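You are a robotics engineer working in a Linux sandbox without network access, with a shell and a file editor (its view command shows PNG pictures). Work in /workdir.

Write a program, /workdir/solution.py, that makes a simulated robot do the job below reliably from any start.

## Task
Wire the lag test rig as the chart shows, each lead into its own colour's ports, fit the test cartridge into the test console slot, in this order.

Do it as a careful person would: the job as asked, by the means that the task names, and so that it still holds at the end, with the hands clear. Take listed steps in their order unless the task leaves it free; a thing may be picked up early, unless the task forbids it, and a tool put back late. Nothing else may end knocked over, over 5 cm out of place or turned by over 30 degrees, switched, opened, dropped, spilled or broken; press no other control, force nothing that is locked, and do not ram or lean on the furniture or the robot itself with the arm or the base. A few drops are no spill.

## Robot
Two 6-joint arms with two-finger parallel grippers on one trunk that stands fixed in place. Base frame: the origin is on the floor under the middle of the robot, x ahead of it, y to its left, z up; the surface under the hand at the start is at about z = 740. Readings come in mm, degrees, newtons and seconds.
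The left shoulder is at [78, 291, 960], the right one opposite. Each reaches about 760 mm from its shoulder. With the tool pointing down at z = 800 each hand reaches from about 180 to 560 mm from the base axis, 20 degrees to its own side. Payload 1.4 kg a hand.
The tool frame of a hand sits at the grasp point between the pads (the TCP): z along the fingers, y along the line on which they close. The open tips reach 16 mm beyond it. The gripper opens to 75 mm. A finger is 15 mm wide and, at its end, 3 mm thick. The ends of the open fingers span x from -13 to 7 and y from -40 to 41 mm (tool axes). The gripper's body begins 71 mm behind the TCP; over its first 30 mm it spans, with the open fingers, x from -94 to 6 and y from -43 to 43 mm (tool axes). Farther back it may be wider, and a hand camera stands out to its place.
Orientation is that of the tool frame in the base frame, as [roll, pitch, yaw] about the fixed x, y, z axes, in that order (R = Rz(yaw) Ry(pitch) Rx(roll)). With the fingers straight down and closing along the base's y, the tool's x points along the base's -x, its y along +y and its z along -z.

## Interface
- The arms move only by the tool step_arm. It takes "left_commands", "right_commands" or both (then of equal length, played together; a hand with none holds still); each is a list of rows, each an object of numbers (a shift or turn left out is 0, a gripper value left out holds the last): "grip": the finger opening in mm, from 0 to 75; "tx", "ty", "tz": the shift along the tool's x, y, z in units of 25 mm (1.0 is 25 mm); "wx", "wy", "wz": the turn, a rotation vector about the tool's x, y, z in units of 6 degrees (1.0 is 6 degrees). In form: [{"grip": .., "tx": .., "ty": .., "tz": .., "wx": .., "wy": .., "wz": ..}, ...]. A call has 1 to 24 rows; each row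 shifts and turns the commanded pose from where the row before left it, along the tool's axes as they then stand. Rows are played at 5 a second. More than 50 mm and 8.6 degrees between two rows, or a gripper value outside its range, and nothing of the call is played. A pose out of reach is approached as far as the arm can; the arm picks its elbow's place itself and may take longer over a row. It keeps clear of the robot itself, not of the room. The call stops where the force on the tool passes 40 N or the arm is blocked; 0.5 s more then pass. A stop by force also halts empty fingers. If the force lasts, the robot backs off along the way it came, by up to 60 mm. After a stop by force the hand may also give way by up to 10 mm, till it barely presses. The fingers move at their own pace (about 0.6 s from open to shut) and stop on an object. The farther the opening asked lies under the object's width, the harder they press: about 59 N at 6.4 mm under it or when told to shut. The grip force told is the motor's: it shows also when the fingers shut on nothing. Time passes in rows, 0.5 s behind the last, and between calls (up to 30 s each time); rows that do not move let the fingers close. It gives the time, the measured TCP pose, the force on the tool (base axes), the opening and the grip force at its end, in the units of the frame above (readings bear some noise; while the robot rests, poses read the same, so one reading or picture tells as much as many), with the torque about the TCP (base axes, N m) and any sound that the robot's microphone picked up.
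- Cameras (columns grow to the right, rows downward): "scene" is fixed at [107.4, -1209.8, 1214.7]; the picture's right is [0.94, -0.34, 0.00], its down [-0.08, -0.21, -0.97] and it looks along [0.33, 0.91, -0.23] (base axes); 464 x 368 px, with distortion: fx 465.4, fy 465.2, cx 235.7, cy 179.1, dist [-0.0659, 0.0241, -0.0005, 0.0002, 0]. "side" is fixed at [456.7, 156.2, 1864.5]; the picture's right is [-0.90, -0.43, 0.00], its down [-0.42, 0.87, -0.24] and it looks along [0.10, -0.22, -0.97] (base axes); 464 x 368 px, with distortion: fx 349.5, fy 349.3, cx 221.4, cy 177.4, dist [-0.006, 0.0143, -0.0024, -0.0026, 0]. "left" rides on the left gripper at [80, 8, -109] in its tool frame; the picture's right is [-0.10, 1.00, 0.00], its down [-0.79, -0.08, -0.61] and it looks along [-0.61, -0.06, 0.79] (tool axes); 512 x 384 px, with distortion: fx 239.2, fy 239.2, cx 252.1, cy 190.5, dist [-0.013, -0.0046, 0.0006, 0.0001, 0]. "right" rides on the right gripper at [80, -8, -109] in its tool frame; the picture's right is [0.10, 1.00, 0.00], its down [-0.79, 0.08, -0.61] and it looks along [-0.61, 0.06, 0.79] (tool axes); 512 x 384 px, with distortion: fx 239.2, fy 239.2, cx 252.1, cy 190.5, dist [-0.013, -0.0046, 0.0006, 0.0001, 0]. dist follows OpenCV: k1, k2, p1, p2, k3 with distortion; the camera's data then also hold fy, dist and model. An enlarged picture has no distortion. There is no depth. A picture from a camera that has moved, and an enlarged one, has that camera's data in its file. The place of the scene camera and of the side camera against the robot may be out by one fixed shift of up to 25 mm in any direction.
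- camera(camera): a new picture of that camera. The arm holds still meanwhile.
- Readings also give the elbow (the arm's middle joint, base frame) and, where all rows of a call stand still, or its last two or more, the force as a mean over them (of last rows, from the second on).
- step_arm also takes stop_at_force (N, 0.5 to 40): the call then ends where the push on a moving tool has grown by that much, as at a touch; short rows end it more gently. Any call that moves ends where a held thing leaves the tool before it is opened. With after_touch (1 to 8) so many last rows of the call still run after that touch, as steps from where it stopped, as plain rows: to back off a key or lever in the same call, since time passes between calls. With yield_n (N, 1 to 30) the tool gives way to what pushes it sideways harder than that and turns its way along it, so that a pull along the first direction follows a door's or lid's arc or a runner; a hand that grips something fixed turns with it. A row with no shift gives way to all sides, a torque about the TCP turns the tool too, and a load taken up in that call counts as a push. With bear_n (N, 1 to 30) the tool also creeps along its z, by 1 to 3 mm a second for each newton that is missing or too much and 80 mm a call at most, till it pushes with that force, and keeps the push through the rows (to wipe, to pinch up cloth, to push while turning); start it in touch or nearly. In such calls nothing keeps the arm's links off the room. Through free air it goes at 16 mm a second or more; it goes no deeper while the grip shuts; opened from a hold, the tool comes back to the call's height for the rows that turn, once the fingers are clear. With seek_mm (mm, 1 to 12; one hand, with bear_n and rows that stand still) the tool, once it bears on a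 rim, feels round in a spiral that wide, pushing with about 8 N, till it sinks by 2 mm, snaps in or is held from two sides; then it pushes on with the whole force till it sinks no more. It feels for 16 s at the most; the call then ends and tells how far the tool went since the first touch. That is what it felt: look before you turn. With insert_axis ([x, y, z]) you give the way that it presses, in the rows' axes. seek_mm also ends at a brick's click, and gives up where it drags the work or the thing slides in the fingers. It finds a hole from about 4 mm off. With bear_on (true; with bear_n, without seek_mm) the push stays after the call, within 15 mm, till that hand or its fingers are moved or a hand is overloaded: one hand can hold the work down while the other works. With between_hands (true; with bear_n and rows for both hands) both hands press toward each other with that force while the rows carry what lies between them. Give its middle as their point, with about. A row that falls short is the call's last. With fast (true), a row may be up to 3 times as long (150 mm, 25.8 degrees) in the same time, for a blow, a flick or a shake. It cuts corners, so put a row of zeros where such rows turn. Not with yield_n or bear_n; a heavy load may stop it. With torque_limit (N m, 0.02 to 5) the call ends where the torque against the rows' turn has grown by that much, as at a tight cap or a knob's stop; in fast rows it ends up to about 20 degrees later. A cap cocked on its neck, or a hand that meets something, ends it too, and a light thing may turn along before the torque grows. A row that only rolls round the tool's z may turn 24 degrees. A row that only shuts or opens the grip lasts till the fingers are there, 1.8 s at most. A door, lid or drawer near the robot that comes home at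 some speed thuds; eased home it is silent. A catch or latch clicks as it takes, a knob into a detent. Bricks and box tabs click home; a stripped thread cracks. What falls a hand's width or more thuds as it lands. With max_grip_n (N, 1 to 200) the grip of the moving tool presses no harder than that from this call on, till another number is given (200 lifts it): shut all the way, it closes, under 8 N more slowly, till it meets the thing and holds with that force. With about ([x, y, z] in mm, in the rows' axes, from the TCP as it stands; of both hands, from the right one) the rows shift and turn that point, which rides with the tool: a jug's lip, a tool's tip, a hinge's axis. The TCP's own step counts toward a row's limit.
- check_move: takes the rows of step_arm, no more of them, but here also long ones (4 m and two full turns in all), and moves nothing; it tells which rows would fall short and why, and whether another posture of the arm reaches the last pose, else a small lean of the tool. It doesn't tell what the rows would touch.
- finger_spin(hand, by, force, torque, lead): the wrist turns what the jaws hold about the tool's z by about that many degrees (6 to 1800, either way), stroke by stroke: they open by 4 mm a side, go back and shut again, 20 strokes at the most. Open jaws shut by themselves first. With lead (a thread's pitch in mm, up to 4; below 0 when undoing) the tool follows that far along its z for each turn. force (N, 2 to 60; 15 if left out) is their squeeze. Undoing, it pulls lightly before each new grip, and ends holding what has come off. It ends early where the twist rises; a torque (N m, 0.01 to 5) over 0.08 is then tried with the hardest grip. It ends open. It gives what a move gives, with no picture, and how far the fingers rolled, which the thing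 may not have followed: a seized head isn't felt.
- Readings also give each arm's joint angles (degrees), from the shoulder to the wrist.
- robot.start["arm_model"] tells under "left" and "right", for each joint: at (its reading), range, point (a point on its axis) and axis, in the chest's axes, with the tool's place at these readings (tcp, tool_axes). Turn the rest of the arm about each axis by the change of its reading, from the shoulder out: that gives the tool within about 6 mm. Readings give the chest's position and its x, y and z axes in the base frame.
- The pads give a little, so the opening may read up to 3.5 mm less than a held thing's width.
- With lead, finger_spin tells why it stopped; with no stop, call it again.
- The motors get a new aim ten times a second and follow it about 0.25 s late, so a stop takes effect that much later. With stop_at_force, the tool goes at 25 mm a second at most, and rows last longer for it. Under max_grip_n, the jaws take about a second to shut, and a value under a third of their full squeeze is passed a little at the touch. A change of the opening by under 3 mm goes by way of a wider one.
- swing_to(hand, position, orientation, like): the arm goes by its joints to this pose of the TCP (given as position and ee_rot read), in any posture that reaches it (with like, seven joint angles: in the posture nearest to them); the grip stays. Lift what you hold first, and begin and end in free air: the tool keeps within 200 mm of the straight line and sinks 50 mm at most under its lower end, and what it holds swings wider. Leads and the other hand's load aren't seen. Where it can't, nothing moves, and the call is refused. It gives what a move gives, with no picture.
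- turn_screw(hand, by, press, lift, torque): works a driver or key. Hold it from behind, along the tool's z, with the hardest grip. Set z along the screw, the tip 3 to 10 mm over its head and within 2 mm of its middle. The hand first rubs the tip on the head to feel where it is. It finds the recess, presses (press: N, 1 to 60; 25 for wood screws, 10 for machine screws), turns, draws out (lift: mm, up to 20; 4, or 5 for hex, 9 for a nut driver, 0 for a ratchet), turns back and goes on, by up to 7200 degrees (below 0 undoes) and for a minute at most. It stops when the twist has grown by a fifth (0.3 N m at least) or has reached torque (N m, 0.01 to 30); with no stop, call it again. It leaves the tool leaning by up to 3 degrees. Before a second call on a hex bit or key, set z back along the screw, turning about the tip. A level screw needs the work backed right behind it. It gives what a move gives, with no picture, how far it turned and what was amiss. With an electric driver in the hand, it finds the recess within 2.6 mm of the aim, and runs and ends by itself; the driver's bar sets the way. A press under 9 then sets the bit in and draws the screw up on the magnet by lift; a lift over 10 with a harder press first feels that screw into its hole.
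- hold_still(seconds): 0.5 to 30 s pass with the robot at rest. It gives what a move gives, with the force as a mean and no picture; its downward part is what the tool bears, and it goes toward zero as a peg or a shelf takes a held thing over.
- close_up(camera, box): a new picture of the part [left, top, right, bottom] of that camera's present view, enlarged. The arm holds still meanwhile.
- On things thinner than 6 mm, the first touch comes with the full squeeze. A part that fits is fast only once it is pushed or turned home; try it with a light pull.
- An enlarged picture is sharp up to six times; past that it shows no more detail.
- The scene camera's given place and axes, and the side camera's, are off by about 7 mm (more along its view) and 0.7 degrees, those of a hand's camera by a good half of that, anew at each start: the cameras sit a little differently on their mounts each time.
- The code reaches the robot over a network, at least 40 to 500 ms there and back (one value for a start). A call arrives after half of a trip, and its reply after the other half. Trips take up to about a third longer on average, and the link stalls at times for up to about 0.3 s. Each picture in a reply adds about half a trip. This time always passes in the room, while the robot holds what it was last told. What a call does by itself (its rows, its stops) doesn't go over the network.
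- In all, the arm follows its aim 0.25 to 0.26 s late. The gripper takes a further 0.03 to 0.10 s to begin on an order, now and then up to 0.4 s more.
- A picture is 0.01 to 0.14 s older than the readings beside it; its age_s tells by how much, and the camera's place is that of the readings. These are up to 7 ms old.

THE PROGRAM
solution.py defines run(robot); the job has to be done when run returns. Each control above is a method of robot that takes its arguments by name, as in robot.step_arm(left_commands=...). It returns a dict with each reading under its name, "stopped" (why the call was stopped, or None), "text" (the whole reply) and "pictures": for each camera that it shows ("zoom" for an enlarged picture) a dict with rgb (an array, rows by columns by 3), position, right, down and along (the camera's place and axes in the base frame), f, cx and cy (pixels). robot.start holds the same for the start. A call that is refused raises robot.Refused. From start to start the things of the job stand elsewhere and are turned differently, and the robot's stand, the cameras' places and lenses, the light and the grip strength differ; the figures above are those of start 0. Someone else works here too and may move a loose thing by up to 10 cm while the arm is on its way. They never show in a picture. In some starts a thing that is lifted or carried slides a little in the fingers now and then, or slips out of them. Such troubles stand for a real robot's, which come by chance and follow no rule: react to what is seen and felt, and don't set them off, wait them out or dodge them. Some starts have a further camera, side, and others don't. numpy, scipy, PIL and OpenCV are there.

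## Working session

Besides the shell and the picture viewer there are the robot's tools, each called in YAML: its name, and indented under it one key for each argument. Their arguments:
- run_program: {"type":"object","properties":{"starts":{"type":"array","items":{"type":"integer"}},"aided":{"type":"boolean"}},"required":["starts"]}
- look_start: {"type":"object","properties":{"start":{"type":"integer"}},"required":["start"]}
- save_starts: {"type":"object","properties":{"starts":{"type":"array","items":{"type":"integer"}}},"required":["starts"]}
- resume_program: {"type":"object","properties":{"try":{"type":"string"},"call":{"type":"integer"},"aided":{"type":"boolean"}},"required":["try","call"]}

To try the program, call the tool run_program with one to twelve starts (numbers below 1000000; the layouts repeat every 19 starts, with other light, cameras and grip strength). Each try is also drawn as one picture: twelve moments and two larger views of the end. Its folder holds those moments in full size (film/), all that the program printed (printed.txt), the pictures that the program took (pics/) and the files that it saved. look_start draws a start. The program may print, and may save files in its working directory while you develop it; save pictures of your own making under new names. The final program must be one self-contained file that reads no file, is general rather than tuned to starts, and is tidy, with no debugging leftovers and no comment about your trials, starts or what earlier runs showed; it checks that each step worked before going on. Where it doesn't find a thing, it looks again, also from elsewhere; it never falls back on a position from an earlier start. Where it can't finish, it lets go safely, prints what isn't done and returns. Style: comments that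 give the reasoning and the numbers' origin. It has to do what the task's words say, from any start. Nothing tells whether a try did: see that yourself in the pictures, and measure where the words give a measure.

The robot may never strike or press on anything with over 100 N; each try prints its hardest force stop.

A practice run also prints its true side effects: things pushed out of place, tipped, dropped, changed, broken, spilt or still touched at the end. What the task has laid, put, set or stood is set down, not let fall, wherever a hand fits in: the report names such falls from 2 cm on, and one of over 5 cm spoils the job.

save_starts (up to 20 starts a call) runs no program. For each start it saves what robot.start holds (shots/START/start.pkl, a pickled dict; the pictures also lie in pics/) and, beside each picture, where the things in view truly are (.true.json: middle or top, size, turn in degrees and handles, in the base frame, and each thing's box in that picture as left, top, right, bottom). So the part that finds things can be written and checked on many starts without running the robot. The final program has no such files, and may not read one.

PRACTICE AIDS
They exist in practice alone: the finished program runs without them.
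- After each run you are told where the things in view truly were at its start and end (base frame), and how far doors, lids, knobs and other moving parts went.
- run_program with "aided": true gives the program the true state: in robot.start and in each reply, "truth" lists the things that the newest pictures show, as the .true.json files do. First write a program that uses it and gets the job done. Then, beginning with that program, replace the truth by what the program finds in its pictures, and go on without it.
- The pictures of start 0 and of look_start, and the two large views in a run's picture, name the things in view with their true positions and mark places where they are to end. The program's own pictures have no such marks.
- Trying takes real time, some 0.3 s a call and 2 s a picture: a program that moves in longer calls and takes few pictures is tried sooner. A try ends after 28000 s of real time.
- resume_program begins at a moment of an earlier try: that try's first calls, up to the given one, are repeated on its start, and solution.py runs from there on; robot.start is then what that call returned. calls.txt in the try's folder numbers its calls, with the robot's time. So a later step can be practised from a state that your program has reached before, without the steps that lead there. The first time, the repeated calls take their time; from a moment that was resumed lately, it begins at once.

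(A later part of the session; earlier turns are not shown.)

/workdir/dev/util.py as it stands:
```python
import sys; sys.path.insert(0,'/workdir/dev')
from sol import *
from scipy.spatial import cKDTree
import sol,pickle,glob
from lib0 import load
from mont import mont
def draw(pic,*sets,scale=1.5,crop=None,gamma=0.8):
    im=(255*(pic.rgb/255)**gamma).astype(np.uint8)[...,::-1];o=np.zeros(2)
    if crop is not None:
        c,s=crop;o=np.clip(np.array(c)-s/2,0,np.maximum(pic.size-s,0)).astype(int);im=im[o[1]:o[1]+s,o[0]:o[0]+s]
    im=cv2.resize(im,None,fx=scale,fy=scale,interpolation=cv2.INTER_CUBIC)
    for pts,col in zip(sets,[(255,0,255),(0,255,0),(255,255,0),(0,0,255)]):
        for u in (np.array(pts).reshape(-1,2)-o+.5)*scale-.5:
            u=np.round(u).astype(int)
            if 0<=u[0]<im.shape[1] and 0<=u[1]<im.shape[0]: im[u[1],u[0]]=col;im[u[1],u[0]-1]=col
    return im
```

```bash
cd /workdir && cat src/f_plug.py src/h_scene.py src/m_job.py
```

```text
# ---------------------------------------------------------------------------------------- plugs
# A plug as (distance behind the pin's tip, radius): pin, gold collar, body, strain relief.
PIN, COLLAR, BODY, RELIEF = range(4)
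PIN_LENGTH, PLUG_RADIUS = 14.0, 5.8
PLUG = [[(0, 0.3), (0.55, 1.05), (1.8, 1.63), (14, 1.63)],
        [(14, 4.1), (17.7, 4.1)],
        [(17.7, 5.1), (18.8, 5.8), (37.4, 5.8), (41.5, 4.57)],
        [(41.5, 4.0), (51.4, 2.76)]]
CIRCLE = np.array([[0, np.cos(a), np.sin(a)] for a in np.radians(np.arange(0, 360, 10))])
PLUG_PIECES = [np.vstack([radius * CIRCLE - back * X for back, radius in part]) for part in PLUG]
# The fingers' front edges slope by 41 degrees. Raised by this pitch, and holding the body this far
# behind the pin's tip, they pass a casing's upper edge by 4 mm when the plug is home.
PITCH, HOLD_AT = 28.0, 31.0
FINGERTIP = np.array([5.2, 0, 14.7])
LEVEL_IN_HAND = hand_axes(PITCH).T              # a level plug's axes in the tool frame


def pads(pitch):
    """The middle of the pads' line on a plug's body, when the fingertips touch the bench."""
    return FINGERTIP + hand_axes(pitch).T @ [3.5, 0, PLUG_RADIUS]


PADS = pads(PITCH)


def plug_axes(yaw, rise=0.0):
    return rot(yaw * Z) @ rot(-rise * Y)


def plug_pieces(tip, axes):
    return [tip + piece @ axes.T for piece in PLUG_PIECES]


def plug_outline(picture, tip, axes):
    return outline(picture, plug_pieces(tip, axes), 3.0)


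def lying(_, values):
    """Tip and axes of a plug from: the place where it is to be held (3), heading, rise."""
    axes = plug_axes(*values[3:])
    return values[:3] + HOLD_AT * axes[:, 0], axes


def in_hand(values):
    """Tip and axes, in the tool frame, of a plug that lies that far off the intended hold."""
    tip, axes = lying(None, values)
    return PADS + LEVEL_IN_HAND @ tip, LEVEL_IN_HAND @ axes


def held(picture, values):
    tip, axes = in_hand(values)
    return picture.from_tool(tip), picture.tool @ axes


def patch(backs, sides):
    """Level points that far behind a plug's tip and to its sides, from where it is to be held."""
    return np.array([(HOLD_AT - back, side, 0) for back in backs for side in sides], float)


def find_plugs(picture, own, gold, region):
    """Rough poses (as for lying) of plugs in a colour's map among a level grid of points, best first.

    A plug is a thick piece of its colour with bare flanks, the cable behind and gold ahead.
    """
    thick = cv2.GaussianBlur(picture.sample(picture.project(region), own), (0, 0), 2)
    thick -= cv2.GaussianBlur(thick, (0, 0), 9)
    spots = region[thick > max(0.25, np.sort(thick, None)[-600])]
    if not len(spots):
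        return []
    yaws = np.arange(-180, 180, 7.5)
    turns = np.array([rot(yaw * Z) for yaw in yaws])

    def mean(image, backs, sides):
        points = spots[:, None, None] + patch(backs, sides) @ turns.transpose(0, 2, 1)
        values = picture.sample(picture.project(points.reshape(len(spots), -1, 3)), image)
        return values.reshape(points.shape[:3]).mean(2)

    flanks = [mean(own, (20, 28, 36, 44), [side]) for side in (-9, 9)]
    score = (0.7 * mean(own, (20, 25, 30, 35, 38), (-4.5, -3, 3, 4.5)) + 0.3 * mean(own, (43, 48, 54, 60), [0])
             - 0.3 * np.maximum(*flanks) - 0.7 * np.minimum(*flanks)
             - 0.3 * mean(own, (2, 7, 11), (-3, 0, 3)) + 0.1 * mean(gold, (14, 16), (-2, 0, 2)))
    found = []
    while score.max() > 0.55 and len(found) < 4:
        spot, turn = np.unravel_index(score.argmax(), score.shape)
        found.append((score.max(), np.r_[spots[spot], yaws[turn], 0]))
        offset = (spots - spots[spot]) @ turns[turn]
        score[(abs(offset[:, 0]) < 22) & (abs(offset[:, 1]) < 8)] = 0
    return found


# ------------------------------------------------------------------ the leads in three dimensions
class Scene:
    """The leads about a point, from pictures of one hand's camera taken from different places.

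    The leads are stiff: wired ones hang in the air, and so may a loose plug. One picture will do
    only while everything still lies on the bench.
    """

    def __init__(self, place, centre, pictures):
        self.plugged, self.centre, self.pictures = place.plugged, centre, pictures
        self.rig = rig = place.rig
        self.maps, self.bare = [], []           # by picture and colour: where it is, and surely is not
        rings = [rig.port(index) + 10 * CIRCLE for index in range(len(PORTS))]
        for picture in pictures:
            rig.align(picture, self.plugged)
            maps, clear = colour_maps(rig.balanced(picture), picture.focal[0] / 250), picture.clear(2)
            # The rings would pass for leads, and so would the dark or pale fronts for black or white.
            tops, fronts = (1 - picture.cover(rings + [rig.world(box_corners((-2, -690, z), (200, 50, 70)))], 0)
                            for z in (48, 0))
            seen = {colour: clear * (tops if colour in HUES else fronts) for colour in COLOURS}
            self.maps.append({colour: maps[colour] * seen[colour] for colour in COLOURS})
            free = 1 - np.max(list(self.maps[-1].values()), 0)
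            self.bare.append({colour: free * seen[colour] for colour in COLOURS})

    def shows(self, colour, points):
        """For a two-dimensional array of points: 1 where all pictures show that colour, -1 where none can."""
        return np.mean([picture.sample(picture.project(points), maps[colour] - bare[colour])
                        for picture, maps, bare in zip(self.pictures, self.maps, self.bare)], 0)

    def views(self, colour):
        """The pictures, each with a mask of what is not hidden by the fingers or another lead."""
        return [(picture, picture.clear(1) * (np.max([maps[c] for c in HUES if c != colour], 0) < 0.9))
                for picture, maps in zip(self.pictures, self.maps)]

    def loose_plugs(self, colour):
        """The plugs of that colour that are in no port, surest first."""
        rig, heights, found = self.rig, np.arange(0, 66, 1.5), []
        along = rig.local(self.centre)[1] + np.arange(-230, 230, 1.5)
        region = rig.world(grid(PLUG_RADIUS * Z, X, np.arange(-340, 30, 1.5), Y, along[along > -PORTS[-1][1] - 150]))
        spread = [4, 4, 4, 8, 12] if len(self.pictures) > 1 else [4, 4, 1.5, 6, 3]
        wired = [piece for index in ports_of(colour) if index in self.plugged
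                 for piece in plug_pieces(rig.port(index) + self.plugged[index] * X, rig.axes)]

        def body(plug):
            return plug[:3] + patch(range(20, 41, 4), (-4, 0, 4)) @ plug_axes(*plug[3:]).T

        for picture, maps in zip(self.pictures, self.maps):
            own = maps[colour] * (1 - picture.cover(wired, 2 * picture.scale(self.centre)))
            for score, plug in find_plugs(picture, own, maps["yellow"], region):
                # Slide it up the line of sight till the other pictures show it too.
                ray = (picture.eye - plug[:3]) / (picture.eye - plug[:3])[2]
                agreed = self.shows(colour, body(plug) + heights[:, None, None] * ray).mean(1)
                plug[:3] += heights[(agreed - heights / 300).argmax()] * ray
                if agreed.max() > 0.2 and all(sure < 2.2 or norm(plug[:3] - other[:3]) > 9 for sure, other in found):
                    fit = Fit(self.views(colour), lying, plug_outline, plug, spread, 3)
                    score += fit.share() + self.shows(colour, body(fit.values)[None]).mean() / 2
                    log("  plug", colour, rig.local(fit.values[:3]), fit.values[3:], score, fit.share(), lvl=2)  # DEV
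                    # Plugs score 2.4, or 1.8 under other leads; bundles of cable 1.6 at most.
                    if score > 1.7 and fit.share() > 0.55 and not self.in_a_port(fit.values):
                        found.append((score, fit.values))
        plugs = [plug for _, plug in sorted(found, key=lambda item: -item[0])]
        return [plug for k, plug in enumerate(plugs)
                if all(norm((plug[:3] - other[:3]) @ plug_axes(*other[3:]) / [30, 9, 15]) > 1 for other in plugs[:k])]

    def in_a_port(self, plug):
        return any(norm((plug[:3] - self.rig.port(index) + 20 * X) / [12, 4, 5]) < 1 for index in range(len(PORTS)))

    def depth_in(self, index):
        """How deep a plug's pin is in that port; None if no plug of its colour shows there."""
        def place(_, values):
            return self.rig.port(index) + self.rig.axes @ values, self.rig.axes

        def edges(picture, tip, axes):
            points, normals, parts = plug_outline(picture, tip, axes)
            return points[parts >= BODY], normals[parts >= BODY], parts[parts >= BODY]

        colour = PORTS[index][0]
        fit = max((Fit(self.views(colour), place, edges, [depth, 0, 0], [4, 0.7, 0.5], 2.5)
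                   for depth in (PIN_LENGTH, 10, 6)), key=Fit.share)
        rear = self.rig.port(index) + grid(fit.values, -X, np.arange(30.0, 51), Y, np.array([-1.5, 1.5]))
        log("  port", index, fit.values, fit.share(), self.shows(colour, rear).mean(), lvl=2)  # DEV
        return fit.values[0] if fit.share() + self.shows(colour, rear).mean() / 2 > 0.85 else None

    def cables(self):
        """Points on all leads but for the wired plugs, and each one's colour.

        A point belongs to a lead if all three pictures show its colour there, or two do and it is
        hidden in the third. On each of the first picture's lines of sight the best match is taken.
        """
        x, y, _ = self.rig.local(self.centre)
        plan = grid(y * Y, X, np.arange(x - 130, min(x + 140, 0), 2), Y, np.arange(-160.0, 160, 2))
        feet, heights, eye = self.rig.world(plan.reshape(-1, 1, 3)), np.arange(1.5, 66, 1.5), self.pictures[0].eye
        points = feet + heights[:, None] * (eye - feet) / (eye[2] - self.rig.bench)
        pixels, found = [picture.project(points) for picture in self.pictures], []
        for colour in COLOURS:
            match = -heights / 300              # in doubt, a cable lies low
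            for picture, maps, bare, at in zip(self.pictures, self.maps, self.bare, pixels):
                own = sum(share * cv2.GaussianBlur(maps[colour], (0, 0), blur * picture.scale(self.centre))
                          for share, blur in ((0.85, 1.0), (0.3, 4.0)))
                match = match + np.maximum(picture.sample(at, own), 0.45 * (1 - picture.sample(at, bare[colour])))
            best = points[range(len(points)), match.argmax(1)][match.max(1) > 2.1]
            for index in set(ports_of(colour)) & set(self.plugged):
                best = best[np.any(abs(best - self.rig.port(index))[:, :2] > [40, 14], axis=1)]
            found.append(best)
        return np.vstack(found), np.repeat(COLOURS, list(map(len, found)))


def trace(plug, cable):
    """A lead's middle line, by the millimetre from the plug's tip back, given points of its cable."""
    tip, axes = lying(None, plug)
    line, way = list(tip - np.arange(52)[:, None] * axes[:, 0]), -axes[:, 0]
    while len(line) < 120:
        end = line[-1] + 4 * way
        near = cable[norm((cable - end) * [1, 1, 0.6]) < 4.5]
        step = unit((near.mean(0) + end) / 2 - line[-1]) if len(near) else way
        line += list(line[-1] + np.arange(1, 5)[:, None] * step)
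        way = unit(way + step)
    return np.array(line)


# ------------------------------------------------------------------ getting about at the bench
class Workplace:
    """Both arms, what is known of the things on the bench, and safe ways to move and look."""

    def __init__(self, robot):
        self.robot = robot
        self.left, self.right = Arm(robot, "left"), Arm(robot, "right")
        self.rig = Rig([self.left, self.right])
        self.plugged = {}                       # by port: how deep a plug's pin is in it
        self.cartridge = None                   # position and heading, where it last stood
        self.working = self.left                # the one arm that is not parked
        for arm in self.rig.arms:
            self.rig.learn_bench_colour(Picture(robot.start["pictures"][arm.side], arm))

    def look(self, arm):
        return Picture(self.robot.camera(camera=arm.side)["pictures"][arm.side], arm)

    def preview(self, arm):
        """The geometry of the picture that the hand's camera would give now."""
        p, r = arm.forward(arm.q)[:2]
        right, down, along = (r @ arm.mount_axes).T
        return Picture(dict(self.robot.start["pictures"][arm.side], position=p + r @ arm.mount,
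                            right=right, down=down, along=along), arm)

    def zoom(self, arm, point, times):
        view = self.preview(arm)
        half = view.size / times / 2
        middle = np.clip(view.project(point), half, view.size - half)
        box = [int(round(v)) for v in np.r_[middle - half, middle + half]]
        return Picture(self.robot.close_up(camera=arm.side, box=box)["pictures"]["zoom"], arm)

    def park(self, arm):
        """Up, then straight ahead of its own shoulder: clear of the other arm and of the shelves."""
        p, r = arm.pose()
        arm.move((np.array([min(p[0], 440), p[1], max(p[2], 900)]), r),
                 (np.array([280, arm.points[0][1] - 15 * arm.sign, 980]), hand_axes(5)), step=45)

    def use(self, arm):
        if self.working is not arm:
            self.park(self.working)
            self.working = arm

    def travel(self, arm, pose, grip=None):
        """To the pose by way of a height at which the fingertips pass over cartridge and casings."""
        self.use(arm)
        over = [(np.r_[p[:2], max(p[2], self.rig.bench + 105)], r) for p, r in (arm.pose(), pose)]
        low = pose[0][2] < self.rig.bench + 105
        arm.move(*over, grip=grip, step=40, rest=1 if low else 3)
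        if low:
            arm.move(pose, step=16, rest=3)

    def let_go(self, arm):
        arm.grip(arm.gap + 10)
        arm.shift([-6, 0, 30], [-16, 0, 70], step=20, rest=1)

    def attempt(self, step, *arguments):
        """Do a step. If it fails, say so, set down what is held unless it sticks in a port, and draw back."""
        try:
            return step(*arguments)
        except Failed as trouble:
            print(f"{step.__name__}{list(arguments)}: {trouble}")
            log("FAILED", arguments, trouble)  # DEV
        arm = self.working
        arm.ease_to(arm.at_rest)
        at = self.rig.local(arm.where(PADS))
        if 0.8 < arm.gap < 12.5 and at[0] < 4 - HOLD_AT:
            back = -max(0, at[0] + 80) * X
            arm.shift(back, back + (PLUG_RADIUS + 2 - at[2]) * Z, step=10)
        if at[2] < 90:
            self.let_go(arm)
        if not arm.in_step:
            arm.get_in_step()

    def plugged_line(self, index):
        return self.rig.port(index) - np.arange(4.0, 54 - self.plugged[index], 1.5)[:, None] * self.rig.axes[:, 0]

    def home_pose(self, index, hold, depth=PIN_LENGTH):
        tip, axes = in_hand(hold)
        return putting(tip, self.rig.port(index) + depth * self.rig.axes[:, 0], self.rig.axes @ axes.T)

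    def serves(self, arm, index, hold=np.zeros(5)):
        """Whether the arm reaches the port with 25 mm to spare, which it needs for pressing."""
        return arm.reaches(*self.home_pose(index, hold, PIN_LENGTH + 25))

    def room(self, p, r, gap):
        """The hand's distance, in that pose, from the rig, the wired plugs and the cartridge."""
        rig = self.rig
        along = rig.local(p)[1] + np.arange(-140.0, 140, 2)
        screen = grid(58 * X, Y, np.arange(-560.0, -320, 20), Z, np.arange(70.0, 241, 10))
        things = [(rig.world(grid(0 * X, Y, along[(along > -680) & (along < 46)], Z, np.array([2, 28, 54.0]))), 0),
                  (rig.world(screen), 0)]
        things += [(self.plugged_line(index), 5) for index in self.plugged]
        if self.cartridge is not None:
            origin, axes = standing(None, self.cartridge)
            things.append((grid(origin, axes[:, 0], np.linspace(-37, 37, 12), Z, np.linspace(8, 58, 8)), 12))
        points = [points.reshape(-1, 3) for points, _ in things]
        radii = np.repeat([radius for _, radius in things], list(map(len, points)))
        return (hand_clearance((np.vstack(points) - p) @ r, gap) - radii).min()

    def face(self, arm, point, distance, yaw=0.0, tilt=18, aside=0.0):
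        """Bring the camera that far from a point, as steeply over it as the reach allows.

        The point is kept 17 degrees off the tool's z, in the part of the view above the fingertips.
        What lies beyond it shows between the wide open fingers, or from aside past the shut ones.
        """
        for tilt in range(tilt, 65, 4):
            axes = hand_axes(tilt - 17, yaw)
            pose = putting(arm.mount + distance * rot(-17 * Y) @ Z, point + aside * Y, axes)
            if arm.reaches(*pose) and self.room(*pose, 75) > 10:
                self.travel(arm, pose, grip=75 if abs(aside) < 50 else 4)
                return tilt
        raise Failed(f"the {arm.side} camera cannot get over {np.round(point)}")

    def look_around(self, point):
        """A scene from three places: steeply, then more aslant from either side."""
        arm = self.nearer(point)
        tilt = self.face(arm, point - 20 * X, 270)
        pictures = [self.zoom(arm, point, 1.8)]
        left = np.clip(20 - self.rig.local(point)[1], 0, 100)       # the shelves stand past the console
        for aside in (left, left - 200)[::-arm.sign]:
            self.face(arm, point - 20 * X, 270, tilt=min(tilt + 14, 46), aside=aside)
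            pictures.append(self.zoom(arm, point, 1.8))
        return Scene(self, point, pictures)

    def nearer(self, point):
        """The arm on that side; about the middle, the one that is at work anyway."""
        return self.left if point[1] + 30 * self.working.sign > 0 else self.right

    def middle(self, arm):
        """The middle, along the rig, of the seven ports on that arm's side."""
        return -320 + 177 * arm.sign

    def survey(self, arm):
        """Calibrate the arm by looking at the rings in various postures."""
        rig = self.rig
        self.use(arm)
        for x, y, z in [(380, 170, 880), (400, 70, 870), (350, 220, 890), (440, 140, 880)]:
            arm.move((np.array([x, 20 + arm.sign * y, z], float), hand_axes(32)), grip=4, step=45, rest=3)
            picture = self.look(arm)
            seen = rig.sight(picture, search=True)
            log("first", arm.side, seen, rig.pose)  # DEV
            if len(seen) >= 5:
                break
        else:
            raise Failed(f"the {arm.side} camera does not find the rig's ports")
        # Before the fronts, outward from the middle, above the bench, pitch, heading outward.
        for x, y, z, pitch, yaw in [(120, -100, 130, 20, 25), (90, -160, 100, 30, -10),
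                                    (190, -40, 200, 15, 0), (90, 60, 120, 22, 10),
                                    (110, 110, 130, 32, -30), (170, 50, 120, 25, -55)]:
            arm.move((rig.world([-x, self.middle(arm) + arm.sign * y, z]),
                      hand_axes(pitch, arm.sign * yaw)), step=45, rest=3)
            seen = rig.sight(self.look(arm), search=True)
            log("survey", arm.side, seen, rig.pose)  # DEV
        self.see_fingers(arm)

    def see_fingers(self, arm):
        """Fix the camera's place on the hand by the fingertips, seen against the bench."""
        def place(picture, values):
            return picture.from_tool(values[:3]), picture.tool @ rot(values[3] * Z)

        def edges(picture, origin, axes):
            pieces = [origin + piece @ axes.T for piece in finger_pieces(picture.gap, FINGER[:2])]
            points, normals, parts = outline(picture, pieces, 3.0)
            near_tip = (points - origin) @ axes[:, 2] > -9
            return points[near_tip], normals[near_tip], parts[near_tip]

        for y in (0, -60, 60):
            arm.move((self.rig.world([-190, self.middle(arm) + y, 150]), hand_axes(5)), grip=44, step=45, rest=4)
            picture = self.zoom(arm, self.preview(arm).from_tool(5 * Z), 5)
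            view = [(picture, np.ones(picture.rgb.shape[:2], np.float32))]
            fit = max((Fit(view, place, edges, [x, y, 0, 0], [3, 3, 3, 1], 2)
                       for x in (-3, 0, 3) for y in (-2, 0, 2)), key=Fit.share)
            log("fingers", fit.values, fit.share())  # DEV
            if fit.share() > 0.7:
                origin, axes = place(picture, fit.values)
                corners = box_corners((5, -22, -10), (5, 22, 14))[:4]
                self.rig.add(picture, corners, picture.project(origin + corners @ axes.T), 1.0, True)
                log("errors", arm.errors, self.rig.pose)  # DEV
                return
        raise Failed(f"the {arm.side} camera does not make out the fingers")

    def spot_cartridge(self, picture):
        """Note where the cartridge stands, if the picture shows its label."""
        rough = find_label(picture, self.rig.balanced(picture), self.rig.bench)
        if rough is None:
            return False
        fit = Fit([(picture, picture.clear(2))], standing, cartridge_outline, rough, [4, 4, 0.5, 6], 4)
        log("cartridge", self.rig.local(fit.values[:3]), fit.values[3], fit.share(0), fit.share(1))  # DEV
        if fit.share() > 0.5:
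            self.cartridge = fit.values
        return fit.share() > 0.5

    def find_cartridge(self):
        """It belongs before the console; failing that, look from other sides and farther round."""
        for x, y, yaw in [(-150, 20, 70), (-150, 20, 0), (-150, 0, -50), (-260, 0, 45), (-150, -120, -60)]:
            point = self.rig.world([x, y, 45])
            self.face(self.left, point, 270, yaw, 30)
            if self.spot_cartridge(self.zoom(self.left, point, 1.7)):
                return
        raise Failed("the cartridge is not to be seen")
```

```bash
cd /workdir && cat src/n_grasp.py dev/hooks.py dev/exp7.py build.py ed.py seg.sh
```

```text
# ------------------------------------------------------------------------------ planning a grasp
CABLE_RADIUS = 2.5
# back: how far behind the pin's tip; point (tool frame) goes on target; entry: where the shut
# fingers go down first, to part the raised cables; direct: the plug can be put in from this hold.
Grasp = collections.namedtuple("Grasp", "cost arm back point target axes opening entry direct")


def worst(values):
    """The third largest value, so that a stray point or two don't count."""
    return np.sort(np.r_[0, 0, 0, values])[-3]


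class LeadEnd:
    """One plug with the first stretch of its cable, and everything else that lies around it."""

    def __init__(self, place, scene, colour, plug):
        self.place, self.rig, self.colour, self.plug = place, place.rig, colour, plug
        points, colours = scene.cables
        self.line = trace(plug, points[colours == colour])
        distance, back = cKDTree(self.line * [1, 1, 0.5]).query(points * [1, 1, 0.5])
        own = (distance < np.where(back < 52, 7.5, 4)) & ((colours == colour) | (back < 19) & (distance < 4.5))
        self.others, self.colours = points[~own], colours[~own]
        for index in place.plugged:
            if norm(self.rig.port(index) - self.line[7]) > 12:
                self.others = np.vstack([self.others, place.plugged_line(index)])
                self.colours = np.r_[self.colours, [PORTS[index][0]] * len(place.plugged_line(index))]

    def top(self, points, within):
        """The height of the highest other cable near these points, or the bench's."""
        return self.rig.bench + worst(self.others[plan_distance(self.others, points) < within, 2] - self.rig.bench)

    def crowding(self, target, yaw, pitch, top, opening):
        """What other cables cost a grasp of something whose top is that far over target, and its entry.

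        Low ones must lie outside the open fingers. Raised ones can be pushed aside, the less easily
        the nearer they are to their ports.
        """
        ahead, aside, up = ((self.others - target) @ rot(yaw * Z)).T
        height, (rear, front) = up + PLUG_RADIUS, np.tan(np.radians([pitch, 41 - pitch]))
        swept = (height > 0.5) & (ahead > -8 - rear * height) & (ahead < 11 + front * height) & (abs(aside) < 45)
        outside = opening / 2 + 3 + 0.15 * height + CABLE_RADIUS
        cost, high = 3 * worst(ramp(outside - abs(aside), -2, 3)[swept & (up < top + 3.5)]), swept & (up >= top + 3.5)
        if not worst((outside + 3 - abs(aside))[high]):
            return cost, None
        entries, aside = np.arange(-26, 27, 2.0)[:, None], aside[high]
        pushed = np.maximum(outside[high] - np.sign(aside - entries) * aside, 0)
        stiffness = 1 + 4 * ramp(self.rig.local(self.others[high])[:, 0], -70, -35)
        costs = [3 * worst(ramp(abs(aside - entry), 10, 4.5)) + worst(push * stiffness) / 50 + abs(entry[0]) / 200
                 for entry, push in zip(entries, pushed)]
        entry = entries[np.argmin(costs)] * level(yaw + 90) + (top + 1.5 + PLUG_RADIUS) * Z
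        return cost + min(costs), target + entry

    def winding(self, back, index):
        """The cost of carrying the plug over a wired cable that it passes under close behind the fingers."""
        distance, along = cKDTree(self.line[:, :2]).query(self.others[:, :2])
        over = (distance < 3) & (along > back) & (self.others[:, 2] > self.line[along, 2] + 2)
        costs = []
        for point, colour, at in zip(self.others[over], self.colours[over], along[over]):
            ports = [self.rig.port(i) for i in ports_of(colour) if i in self.place.plugged]
            if ports:
                across = np.cross(Z, min(ports, key=lambda port: norm(port - point)) - point)
                sides = (np.array([self.line[back], self.rig.port(index)]) - point) @ unit(across)
                costs.append(ramp(-sides[0] * np.sign(sides[1]), -2, 4) * ramp(at - back, 110, 30))
        return 1.5 * worst(costs)

    def grasps(self, index, backs, postures):
        """The grasps at those places behind the tip, for either arm, with what they cost so far."""
        able = {arm: self.place.serves(arm, index) for arm in self.rig.arms}
        for back in backs:
            spot, yaw = self.line[back], heading(self.line[back - 6] - self.line[back + 6])
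            radius = np.interp(back - 7, [37.4, 41.5, 51.4], [PLUG_RADIUS, 4.3, CABLE_RADIUS])
            base = self.winding(back, index) + 0.012 * abs(back - HOLD_AT)
            for (left, right), (pitch, turn, extra) in itertools.product([(4, 4), (1.7, 4), (4, 1.7), (2, 2)], postures):
                target = np.r_[spot[:2], max(spot[2], self.rig.bench + PLUG_RADIUS)] + (left - right) / 2 * level(yaw + 90)
                opening, fits = 2 * radius + left + right, not extra and 29 <= back <= 40
                pitch += fits * np.clip(self.plug[4] - np.clip(self.plug[4], -2, 2), -25, 12)
                cost, entry = self.crowding(target, yaw + turn, pitch, spot[2] + radius - target[2], opening)
                cost += base + extra + 0.06 * (8 - left - right)
                for arm in self.rig.arms:
                    direct, far = fits and able[arm], arm is not self.place.nearer(self.rig.port(index))
                    yield Grasp(cost + 0.9 * (not direct) + 0.1 * far, arm, back, pads(pitch), target,
                                hand_axes(pitch, yaw + turn), opening, entry, direct)

    def best_grasp(self, index, backs=(31, 34, 29, 37, 40, 24, 46, 60, 70, 80, 90, 100),
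                   postures=((PITCH, 0, 0), (10, 0, 0.1), (40, 0, 0.2), (PITCH, 180, 0.3), (5, 180, 0.3))):
        """The cheapest grasp that is in reach and leaves the hand room; None if there is none."""
        best, reached = None, {}
        for grasp in sorted(self.grasps(index, backs, postures), key=lambda grasp: grasp.cost):
            if best and best.cost <= grasp.cost:
                break
            p, r = putting(grasp.point, grasp.target, grasp.axes)
            key = (grasp.arm, grasp.back, r.tobytes())
            if key not in reached:
                reached[key] = grasp.arm.reaches(p + 6 * X - 3 * Z, r) and self.place.room(p, r, 10) > 3
            room = self.place.room(p, r, grasp.opening) if reached[key] else 0
            if room > 3:
                grasp = grasp._replace(cost=grasp.cost + 0.6 * ramp(room, 10, 3))
                best = grasp if not best or grasp.cost < best.cost else best
        return best

    def way_out(self, grasp):
        """The level shift that draws the part ahead of the fingers out from under other leads."""
        front, start = self.line[:grasp.back - 8:3], grasp.target if grasp.entry is None else grasp.entry
        above = self.others[self.others[:, 2] > front[:, 2].mean() + 2]
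        shifts = grid(0 * X, -X, np.arange(0.0, 90, 6), Y, np.arange(-54.0, 55, 6)).reshape(-1, 3)
        shifts = shifts @ rot(heading(self.line[0] - self.line[grasp.back + 10]) * Z).T
        paths = start + (grasp.target + shifts - start)[:, None] * np.linspace(0, 1, 16)[:, None]
        covered = ramp(plan_distance(front + shifts[:, None], above), 10, 5).max(1)
        hit = ramp(plan_distance(paths, self.others[self.others[:, 2] > grasp.target[2] - 2]), 8, 3).max(1)
        near_fronts = ramp(self.rig.local(front[0] + shifts)[:, 0], -14, -4) + (shifts[:, 0] > 1)
        return shifts[(norm(shifts) / 60 + 2.5 * covered + 1.5 * hit + 3 * near_fronts).argmin()]

    def free_spot(self, index, grasp):
        """Where to lay the plug so that it can be taken directly, and the hand's pose for that."""
        rig, plug, spots = self.rig, self.plug, []
        other_ports = np.array([-at for other, (_, at) in enumerate(PORTS) if other != index])
        wired_end = [-PORTS[other][1] for other in ports_of(self.colour) if other in self.place.plugged]
        for x, y, share in itertools.product(range(-150, -75, 10), range(-126, 127, 7), (0, 0.5, 1)):
            y += rig.local(plug[:3])[1]
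            spot = np.r_[rig.world([x, y, PLUG_RADIUS]), share * wrap(plug[3])]
            cost = (norm(spot[:3] - plug[:3]) + norm(spot[:3] - rig.port(index)) + 2 * abs(spot[3])) / 250
            cost += ramp(abs(other_ports - y).min(), 30, 10) * ramp(x, -120, -70) + 9 * (y > 10)
            # Close beside its wired end, the stiff cable pushes a plug forward again.
            spots.append((cost + sum(ramp(abs(y - end), 150, 50) for end in wired_end), spot))
        bodies = np.array([spot[:3] + patch(range(0, 61, 6), [0]) @ rot(spot[3] * Z).T for _, spot in spots])
        crowded = 2.5 * ramp(plan_distance(bodies, self.others).min(1), 24, 6)
        helpers, options = [arm for arm in rig.arms if self.place.serves(arm, index)], []
        for cost, spot in sorted(((cost + more, spot) for (cost, spot), more in zip(spots, crowded)), key=lambda s: s[0]):
            if options and cost >= min(option[0] for option in options):
                break
            turn = rot((spot[3] - plug[3]) * Z)
            pose = putting(grasp.point, spot[:3] + turn @ (grasp.target - plug[:3]) * [1, 1, 0], turn @ grasp.axes)
            later = putting(PADS, spot[:3] + 15 * X, hand_axes(PITCH, spot[3]))
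            if grasp.arm.reaches(*pose) and self.place.room(*pose, 22) > 8:
                options.append((cost + 3 * (not any(arm.reaches(*later) for arm in helpers)), spot, pose))
        if not options:
            raise Failed(f"there is no room to lay the {self.colour} plug")
        return min(options, key=lambda option: option[0])[1:]


import pickle as _pickle, time as _time, traceback as _tb
np.set_printoptions(precision=2,suppress=True,linewidth=220)
cv2.setNumThreads(1)
LOG={'f':None,'lvl':1,'n':0,'dbg':None}
def log(*a,lvl=1):
    a=[round(float(x),2) if isinstance(x,(float,np.floating)) else x for x in a]
    if LOG['f']: print(f"[{LOG['n']}]",*a,file=LOG['f'],flush=True)
    elif lvl<=LOG['lvl']: print(f"[{LOG['n']}]",*a)
def dbg(name,*a):
    if LOG['dbg']: LOG['dbg'](name,*a)
class _Rec:
    def __init__(s,robot):
        s.r=robot; s.start=robot.start; s.Refused=robot.Refused; s.f=open('log.pkl','wb'); s.last=robot.start
        _pickle.dump(('start',{},robot.start,None),s.f); LOG['f']=open('log.txt','w')
    def __getattr__(s,n):
        def f(**k):
            if LOG['n']>LOG.get('limit',2500): raise RuntimeError('call limit')
            r=getattr(s.r,n)(**k); s.last=r; LOG['n']+=1
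            _pickle.dump((n,k,r,None),s.f); s.f.flush()
            for key in r:
                if 'sound' in key.lower() or 'heard' in key.lower(): log('SOUND',key,r[key])
            return r
        return f
if 'run' in globals():
    _run=run
    def run(robot):
        t=_time.time()
        try: _run(_Rec(robot))
        finally: log('END real',_time.time()-t,'cpu',_time.process_time())

class _P(_pickle.Pickler):
    def persistent_id(s,o):
        if isinstance(o,type) and globals().get(o.__name__) is o and o.__module__==Failed.__module__: return o.__name__
        if isinstance(o,_Rec): return 'robot'
        if isinstance(o,np.ndarray) and o.size>150000: return 'big'
def ckpt(*state):
    if LOG['f']:
        with open(f"ck_{LOG['n']}.pkl",'wb') as f: _P(f).dump(state)
        log('CKPT')
def restore(robot,path):
    class U(_pickle.Unpickler):
        def persistent_load(s,k): return robot if k=='robot' else None if k=='big' else globals()[k]
    d=path.rsplit('/',1)[0]
    if robot is not None: robot.start=_pickle.load(open(d+'/log.pkl','rb'))[2] if 'arm_model' not in robot.start or 'left' not in robot.start.get('pictures',{}) else robot.start
    return U(open(path,'rb')).load()
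def _run(robot):
    place=Workplace(robot);fit=Fitting(place)
    place.park(place.right);place.survey(place.left)
    fit.stand_aside()
    place.find_cartridge();fit.take();ckpt(fit,None);fit.enter();fit.press_home();place.park(place.left)
import glob,sys,re
final='--final' in sys.argv
extra=[a for a in sys.argv[1:] if a.endswith('.py')]
src=''.join(open(f).read() for f in sorted(glob.glob('/workdir/src/*.py')))
if final:
    src=''.join(l for l in src.splitlines(True) if not l.rstrip().endswith('# DEV')).rstrip()+'\n'
else:
    src+='\n'+open('/workdir/dev/hooks.py').read()
    for f in extra: src+='\n'+open(f).read()
    open('/workdir/dev/sol.py','w').write(src)
open('/workdir/solution.py','w').write(src)
def sub(p,*pairs):
    p='/workdir/src/'+p+'.py';s=open(p).read()
    for a,b in zip(pairs[::2],pairs[1::2]):
        if isinstance(a,tuple):
            i=s.index(a[0]);j=s.index(a[1],i+1) if a[1] else len(s);s=s[:i]+b+s[j:]
        else:
            assert s.count(a)==1,(s.count(a),a);s=s.replace(a,b)
    open(p,'w').write(s)
#!/bin/bash
# seg.sh RUN a b [pattern]
awk -F'[][]' -v a=$2 -v b=$3 '$2>=a && $2<=b' /workdir/runs/$1/log.txt | grep -E "${4:-.}" | grep -v "ring ok" | cut -c1-${W:-130}
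```

```bash
cd /workdir && cat dev/t22.py dev/state.py dev/show.py; ls runs | tail -8; for r in runs/016_*; do echo $r; grep -E "aside|cartridge|standing|took|carried|stood|enter|slot|lowered|wiggled|seat|press|SOUND|STOP" $r/log.txt | cut -c1-150 | head -40; done
```

```text
from state import *
ims=[]
for d,ns in(('016_start1',(58,68)),('016_start2',(55,88)),('016_start5',(53,88))):
    f,pics=state(d,ns);rig=f.rig
    for p in pics:
        o,a=standing(None,np.r_[rig.world(SLOT_AT),rig.pose[3]])
        c=p.project(o+[0,36,10]);im=draw(p,p.project(slot_outline(p,o,a)[0]),scale=512/150,crop=(c,150),gamma=.55);ims.append(im)
mont(ims,'/workdir/tmp/a.png',3,1)
from util import *
class R: pass
def state(d,calls,ck=None):
    """Wiring restored from the last checkpoint before the first call, and the pictures of those calls."""
    D=f'/workdir/runs/{d}';cks=sorted(int(x.split('_')[-1][:-4]) for x in glob.glob(D+'/ck_*.pkl'))
    ck=ck or max([c for c in cks if c<=min(calls)] or cks[:1])
    f=open(D+'/log.pkl','rb');r=R();r.start=pickle.load(f)[2];w=restore(r,f'{D}/ck_{ck}.pkl')[0];j=w.place;pics={}
    if min(calls)<ck:
        ck=0
        for a in j.rig.arms:a.command=(a.tcp.copy(),a.tool.copy())
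    for n in range(1,max(calls)+1):
        try: name,k,rep,_=pickle.load(f)
        except EOFError: break
        if n<=ck: continue
        if name=='step_arm':
            for a in j.rig.arms:
                rows=k.get(a.side+'_commands')
                if rows:
                    p,A=a.command
                    for v in rows:
                        p=p+A@[25*v.get(x,0) for x in('tx','ty','tz')];A=A@rot([6*v.get(x,0) for x in('wx','wy','wz')])
                    a.command=(p,A);q0=np.array(rep[a.side+'_joint angles'])[JOINTS];q=a.inverse(p,A,q0)
                    if rep['stopped'] or q is None: q=q0;a.command=a.forward(q)[:2]
                    a.q_command=q;a.take(rep)
        elif name in('camera','close_up') and n in calls:
            pics[n]=Picture(list(rep['pictures'].values())[0],getattr(j,k['camera']));pics[n].n=n
    return w,list(pics.values())
BGR=dict(yellow=(0,220,220),white=(255,255,255),green=(0,200,0),blue=(255,80,0),red=(0,0,255),black=(130,130,130),purple=(255,0,180))
def plan(scene,*lines,size=384):
    """top view and side view of the carved points"""
    im=np.zeros((size,512,3),np.uint8);pts,cols=scene.cables;c=scene.centre;rig=scene.rig
    def put(P,col):
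        for p in np.array(P).reshape(-1,3):
            for u in(((p[1]-c[1])*1.15+190,(p[0]-c[0])*1.15+190),(400+(p[2]-rig.bench)*1.5,(p[0]-c[0])*1.15+190)):
                if 0<=u[0]<512 and 0<=u[1]<size: im[int(u[1]),int(u[0])]=col
    im[:,400]=60;im[:,442]=40;im[min(int((rig.pose[0]-c[0])*1.15+190),size-1)]=60
    for p,k in zip(pts,cols):put(p,BGR[k])
    for l in lines:put(l,(255,255,0))
    return im
def arounds(d):
    """call triples of all look_around pictures in a run"""
    f=open(f'/workdir/runs/{d}/log.pkl','rb');out=[];n=-1
    while True:
        try:name,k,rep,_=pickle.load(f)
        except EOFError:break
        n+=1
        if name=='close_up' and abs(k['box'][2]-k['box'][0]-512/1.8)<2: out.append(n)
    return [tuple(out[i:i+3]) for i in range(0,len(out)-2,3)]
def scenes(d,only=None):
    """(wiring, pictures) for each look_around, in one pass through the log"""
    D=f'/workdir/runs/{d}';cks=sorted(int(x.split('_')[-1][:-4]) for x in glob.glob(D+'/ck_*.pkl'))
    f=open(D+'/log.pkl','rb');r=R();r.start=pickle.load(f)[2];w=None;n=0;pics=[]
    while True:
        if n in cks: w,col=restore(r,f'{D}/ck_{n}.pkl');j=w.place;pics=[];w.rig.pose[2]-=1.5*(d<'016')
        try: name,k,rep,_=pickle.load(f)
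        except EOFError: break
        n+=1
        if w is None: continue
        if name=='step_arm':
            for a in j.rig.arms:
                rows=k.get(a.side+'_commands')
                if rows:
                    p,A=a.command
                    for v in rows:
                        p=p+A@[25*v.get(x,0) for x in('tx','ty','tz')];A=A@rot([6*v.get(x,0) for x in('wx','wy','wz')])
                    a.command=(p,A);q0=np.array(rep[a.side+'_joint angles'])[JOINTS];q=a.inverse(p,A,q0)
                    if rep['stopped'] or q is None: q=q0;a.command=a.forward(q)[:2]
                    a.q_command=q;a.take(rep)
        elif name=='close_up' and abs(k['box'][2]-k['box'][0]-512/1.8)<2:
            data=list(rep['pictures'].values())[0];p=Picture(data,getattr(j,k['camera']));p.n=n;p.age=data.get('age_s');pics.append(p)
            if len(pics)==3:
                if not only or any(q.n in only for q in pics): yield w,col,pics
                pics=[]
                if only and n>max(only): return
def replay(d):
    """yields (call, arm, q before, joint commands per row, q after, reply) for each step_arm"""
    f=open(f'/workdir/runs/{d}/log.pkl','rb');r=R();r.start=pickle.load(f)[2];arms=[Arm(r,'left'),Arm(r,'right')];n=0
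    while True:
        try: name,k,rep,_=pickle.load(f)
        except EOFError: break
        n+=1
        if name!='step_arm': continue
        for a in arms:
            rows=k.get(a.side+'_commands')
            if rows:
                p,A=a.command;q=a.q_command;qs=[q];q0=a.q
                for v in rows:
                    p=p+A@[25*v.get(x,0) for x in('tx','ty','tz')];A=A@rot([6*v.get(x,0) for x in('wx','wy','wz')])
                    q2=a.inverse(p,A,q);q=q if q2 is None else q2;qs.append(q)
                a.command=(p,A);a.q_command=q;a.take(rep)
                if rep['stopped']: a.q_command=a.q;a.command=a.forward(a.q)[:2]
                yield n,a,q0,np.array(qs),a.q,rep
def centre(p,rig):
    ray=p.axes@np.r_[(p.size/2-p.centre)/p.focal,1];return p.eye+ray*(rig.bench+6-p.eye[2])/ray[2]
"""show.py RUN cols scale calls... : pictures of those calls (a-b ranges)"""
import sys,cv2,numpy as np
from lib0 import load
import pickle
d,cols,sc=sys.argv[1],int(sys.argv[2]),float(sys.argv[3]);want=set()
for a in sys.argv[4:]:
    a=list(map(int,a.split('-')));want|=set(range(a[0],a[-1]+1))
ims=[];f=open(f'/workdir/runs/{d}/log.pkl','rb')
for n in range(max(want)+1):
    try:e=pickle.load(f)
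    except EOFError:break
    if n in want:
        for p in e[2].get('pictures',{}).values():
            im=cv2.resize((255*(np.asarray(p['rgb'])[...,::-1]/255)**.75).astype(np.uint8),(int(512*sc),int(384*sc)),interpolation=cv2.INTER_AREA)
            cv2.putText(im,str(n),(3,14),0,.5,(0,255,255));ims.append(im)
ims+=[ims[0]*0]*(-len(ims)%cols)
cv2.imwrite('/workdir/tmp/a.png',np.vstack([np.hstack(ims[i:i+cols]) for i in range(0,len(ims),cols)]))
014_start9
015_start0
015_start15
015_start3
015_start9
016_start1
016_start2
016_start5
runs/016_start1
[19] aside -268.0 56.0 34.0
[21] cartridge [-176.38    5.68   -0.07] 24.79 0.77 1.0
[24] standing [ 1.25  0.72 -0.26  0.4 ] 0.89
[27] took 15.1 [ 1.68  0.    0.13 -0.   -0.06  0.  ]
[29] carried [ 2.29 -0.18 -2.73  0.08 -0.2   0.09] 0.83 [0.36 0.2  0.64 0.13 0.44 0.31]
[31] carried [ 2.62 -0.27 -1.03 -0.02  0.82  0.1 ] 0.85 [0.28 0.2  0.53 0.11 0.34 0.3 ]
[32] stood [2.84 1.96 0.34]
[35] standing [-3.01  0.45  0.54 -0.26] 0.83
[37] cartridge [-269.41   59.44    0.09] -0.85 0.73 1.0
[40] standing [ 2.36 -1.44  0.14  0.92] 0.86
[44] took 15.1 [ 0.54 -0.   -0.69  0.    0.21 -0.  ]
[46] carried [-0.33  0.08  1.83  0.52  0.81 -0.05] 0.91 [0.27 0.2  0.6  0.13 0.31 0.3 ]
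[46] enter 10 -90
[49] carried [ 1.22  0.02  0.51  0.6   2.68 -0.08] 0.84 [0.31 0.2  0.54 0.1  0.41 0.29]
[49] slot [ 0.47  0.81 -0.07 -0.14] 0.14 [0.17 0.24 0.49 0.16]
[57] lowered [ 3.64 -0.02  5.09]
[59] wiggled [-1.69 -1.16 -6.33] [ 1.91  0.21 -0.56] 
[68] seat [-0.16  0.64 -1.59 -0.06  0.06 -0.36] 0.84 [0.27 0.13 0.13 0.16 0.29 0.33]
runs/016_start2
[19] aside -268.0 -38.0 40.0
[21] cartridge [-193.81   26.54    0.18] -7.09 0.87 1.0
[24] standing [ 2.74 -1.36 -0.44  0.68] 0.84
[29] took 15.3 [ 1.01  0.    1.3   0.   -0.12 -0.  ]
[31] carried [ 0.31 -0.08 -0.35  0.36  0.64  0.01] 0.93 [0.28 0.19 0.54 0.11 0.37 0.29]
[33] carried [-1.    0.12  2.7   0.35  0.07 -0.17] 0.93 [0.28 0.19 0.52 0.12 0.37 0.29]
[34] stood [-1.08  0.21  2.45]
[37] standing [ 1.4   0.32  0.13 -0.02] 0.92
[43] cartridge [-269.19  -40.21   -0.03] -179.25 0.95 1.0
[46] standing [-0.44  3.08  0.23 -0.71] 0.86
[50] took 15.3 [-0.01  0.   -0.41 -0.    0.14  0.  ]
[52] carried [ 1.37  0.11 -0.34 -0.75 -0.18  0.01] 0.79 [0.45 0.2  0.7  0.14 0.57 0.31]
[52] enter 10 -90
[55] carried [ 2.43 -0.08  0.45 -0.97  1.7   0.13] 0.92 [0.3  0.22 0.59 0.12 0.41 0.31]
[55] slot [-0.84 -0.6   0.38 -0.14] 0.25 [0.15 0.28 0.53 0.12]
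[63] lowered [-1.47  0.45  2.44]
[65] wiggled [-4.43  0.15 -1.  ] [ 1.56  0.35 -0.3 ] 
[67] wiggled [-4.56 -1.17 -1.28] [ 1.21  0.37 -0.65] 
[69] wiggled [-5.42 -2.44 -2.07] [ 0.75  0.63 -1.3 ] 
[73] carried [ 2.8   0.2   2.75 -0.73  3.33 -0.09] 0.88 [0.35 0.23 0.65 0.1  0.52 0.32]
[73] slot [ 2.22  0.4  -0.17 -0.32] 0.15 [0.11 0.29 0.52 0.18]
[81] lowered [-1.13 -0.29  0.5 ]
[83] wiggled [-1.16 -1.75  0.42] [ 1.6  -0.4  -0.45] 
[85] wiggled [ 1.65 -6.36  0.1 ] [ 0.32 -0.92 -0.76] 
[87] wiggled [  5.74 -14.29  -0.62] [-1.48 -1.81 -1.91] 
[91] carried [ 2.81  0.11  0.29 -0.36  2.21 -0.09] 0.9 [0.3  0.22 0.55 0.1  0.43 0.31]
[91] slot [ 1.1   0.86 -0.25 -0.28] 0.12 [0.21 0.3  0.52 0.2 ]
[98] lowered [-2.72  0.86 -0.29]
[100] wiggled [-5.53  0.95 -0.09] [-0.49  0.3  -0.29] 
[102] wiggled [-0.85 -3.28 -0.78] [-1.56 -0.62 -1.21] 
[104] wiggled [ 3.01 -9.18 -3.13] [-2.94 -1.34 -2.29] 
[108] carried [ 2.36 -0.25  0.7  -0.29  1.68  0.15] 0.96 [0.29 0.21 0.53 0.11 0.39 0.31]
[108] slot [-0.7  -1.48 -0.33 -0.59] 0.22 [0.22 0.34 0.61 0.13]
[115] lowered [-2.24  1.01  3.39]
[117] wiggled [-5.44  0.06  2.35] [-1.65  0.51 -0.87] 
[119] wiggled [-4.09 -4.17  1.78] [-2.73  0.19 -1.21] 
[121] wiggled [-3.99 -9.08  0.52] [-3.86  0.24 -2.26] 
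[125] carried [ 2.66  0.03  2.76 -0.18  3.13 -0.07] 0.92 [0.38 0.22 0.58 0.1  0.51 0.31]
[125] slot [-0.46  0.5   0.22 -0.52] 0.15 [0.16 0.34 0.63 0.2 ]
[133] lowered [-3.08  1.35  1.53]
runs/016_start5
[19] aside -244.0 34.0 40.0
[23] cartridge [-208.81  -56.88    0.04] 171.5 0.72 0.97
[26] standing [ 1.11  0.75  0.27 -0.1 ] 0.89
[29] took 15.1 [-0.    0.   -1.38  0.    0.2   0.  ]
[31] carried [-0.1  -0.07 -1.1   0.23  2.53 -0.3 ] 0.7 [0.83 0.21 1.88 0.2  0.67 0.28]
[33] carried [-1.58 -0.18  1.42  0.26  1.45  0.03] 0.92 [0.61 0.2  1.58 0.2  0.38 0.19]
[34] stood [-2.99 -1.16  3.91]
[37] standing [ 1.08 -0.54  1.2   0.48] 0.76
[39] cartridge [-248.38   36.09    0.14] -0.83 0.73 0.93
[42] standing [ 2.2  -3.4   1.23  1.31] 0.75
[48] took 15.1 [-3.34 -0.   -5.91  0.    2.06 -0.  ]
[50] carried [-4.17  0.18 -3.63  0.15  3.6  -0.06] 0.87 [0.69 0.19 1.81 0.19 0.47 0.23]
[50] enter 4 -90
[53] carried [-4.89  0.3  -2.27  0.03  3.28 -0.06] 0.95 [0.55 0.18 1.51 0.19 0.43 0.15]
[53] slot [-1.72  0.34  0.17  0.6 ] 0.13 [0.18 0.33 0.59 0.2 ]
[56] lowered [-0.91 -0.55  1.06]
[58] wiggled [-1.52  0.8   0.26] [-0.49  0.85  0.28] 
[60] wiggled [-1.89  2.16  0.  ] [-0.28  0.83  0.36] 
[62] wiggled [ 0.9   1.24 -4.57] [-0.6   0.31 -0.34] 
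[66] carried [-5.21  0.25 -1.36 -0.16  3.16  0.01] 0.94 [0.24 0.17 0.53 0.1  0.34 0.25]
[66] slot [-1.1   0.61  0.17 -0.47] 0.15 [0.18 0.33 0.58 0.22]
[70] lowered [ 0.49 -0.02 -1.28]
[72] wiggled [ 0.52  0.26 -7.7 ] [-0.61  0.11  0.13] 
[81] seat [-0.22  0.47 -1.94 -0.05  1.22 -0.27] 0.83 [0.3  0.15 0.15 0.18 0.32 0.36]
[84] SOUND heard snap
[84] press 6 [ 1.18  1.78 -1.35] snap [-1.9  0.4  8.5]
[88] seat [-0.13  0.07 -3.31 -0.24  1.23 -0.21] 0.84 [0.28 0.14 0.15 0.17 0.3  0.33]
```

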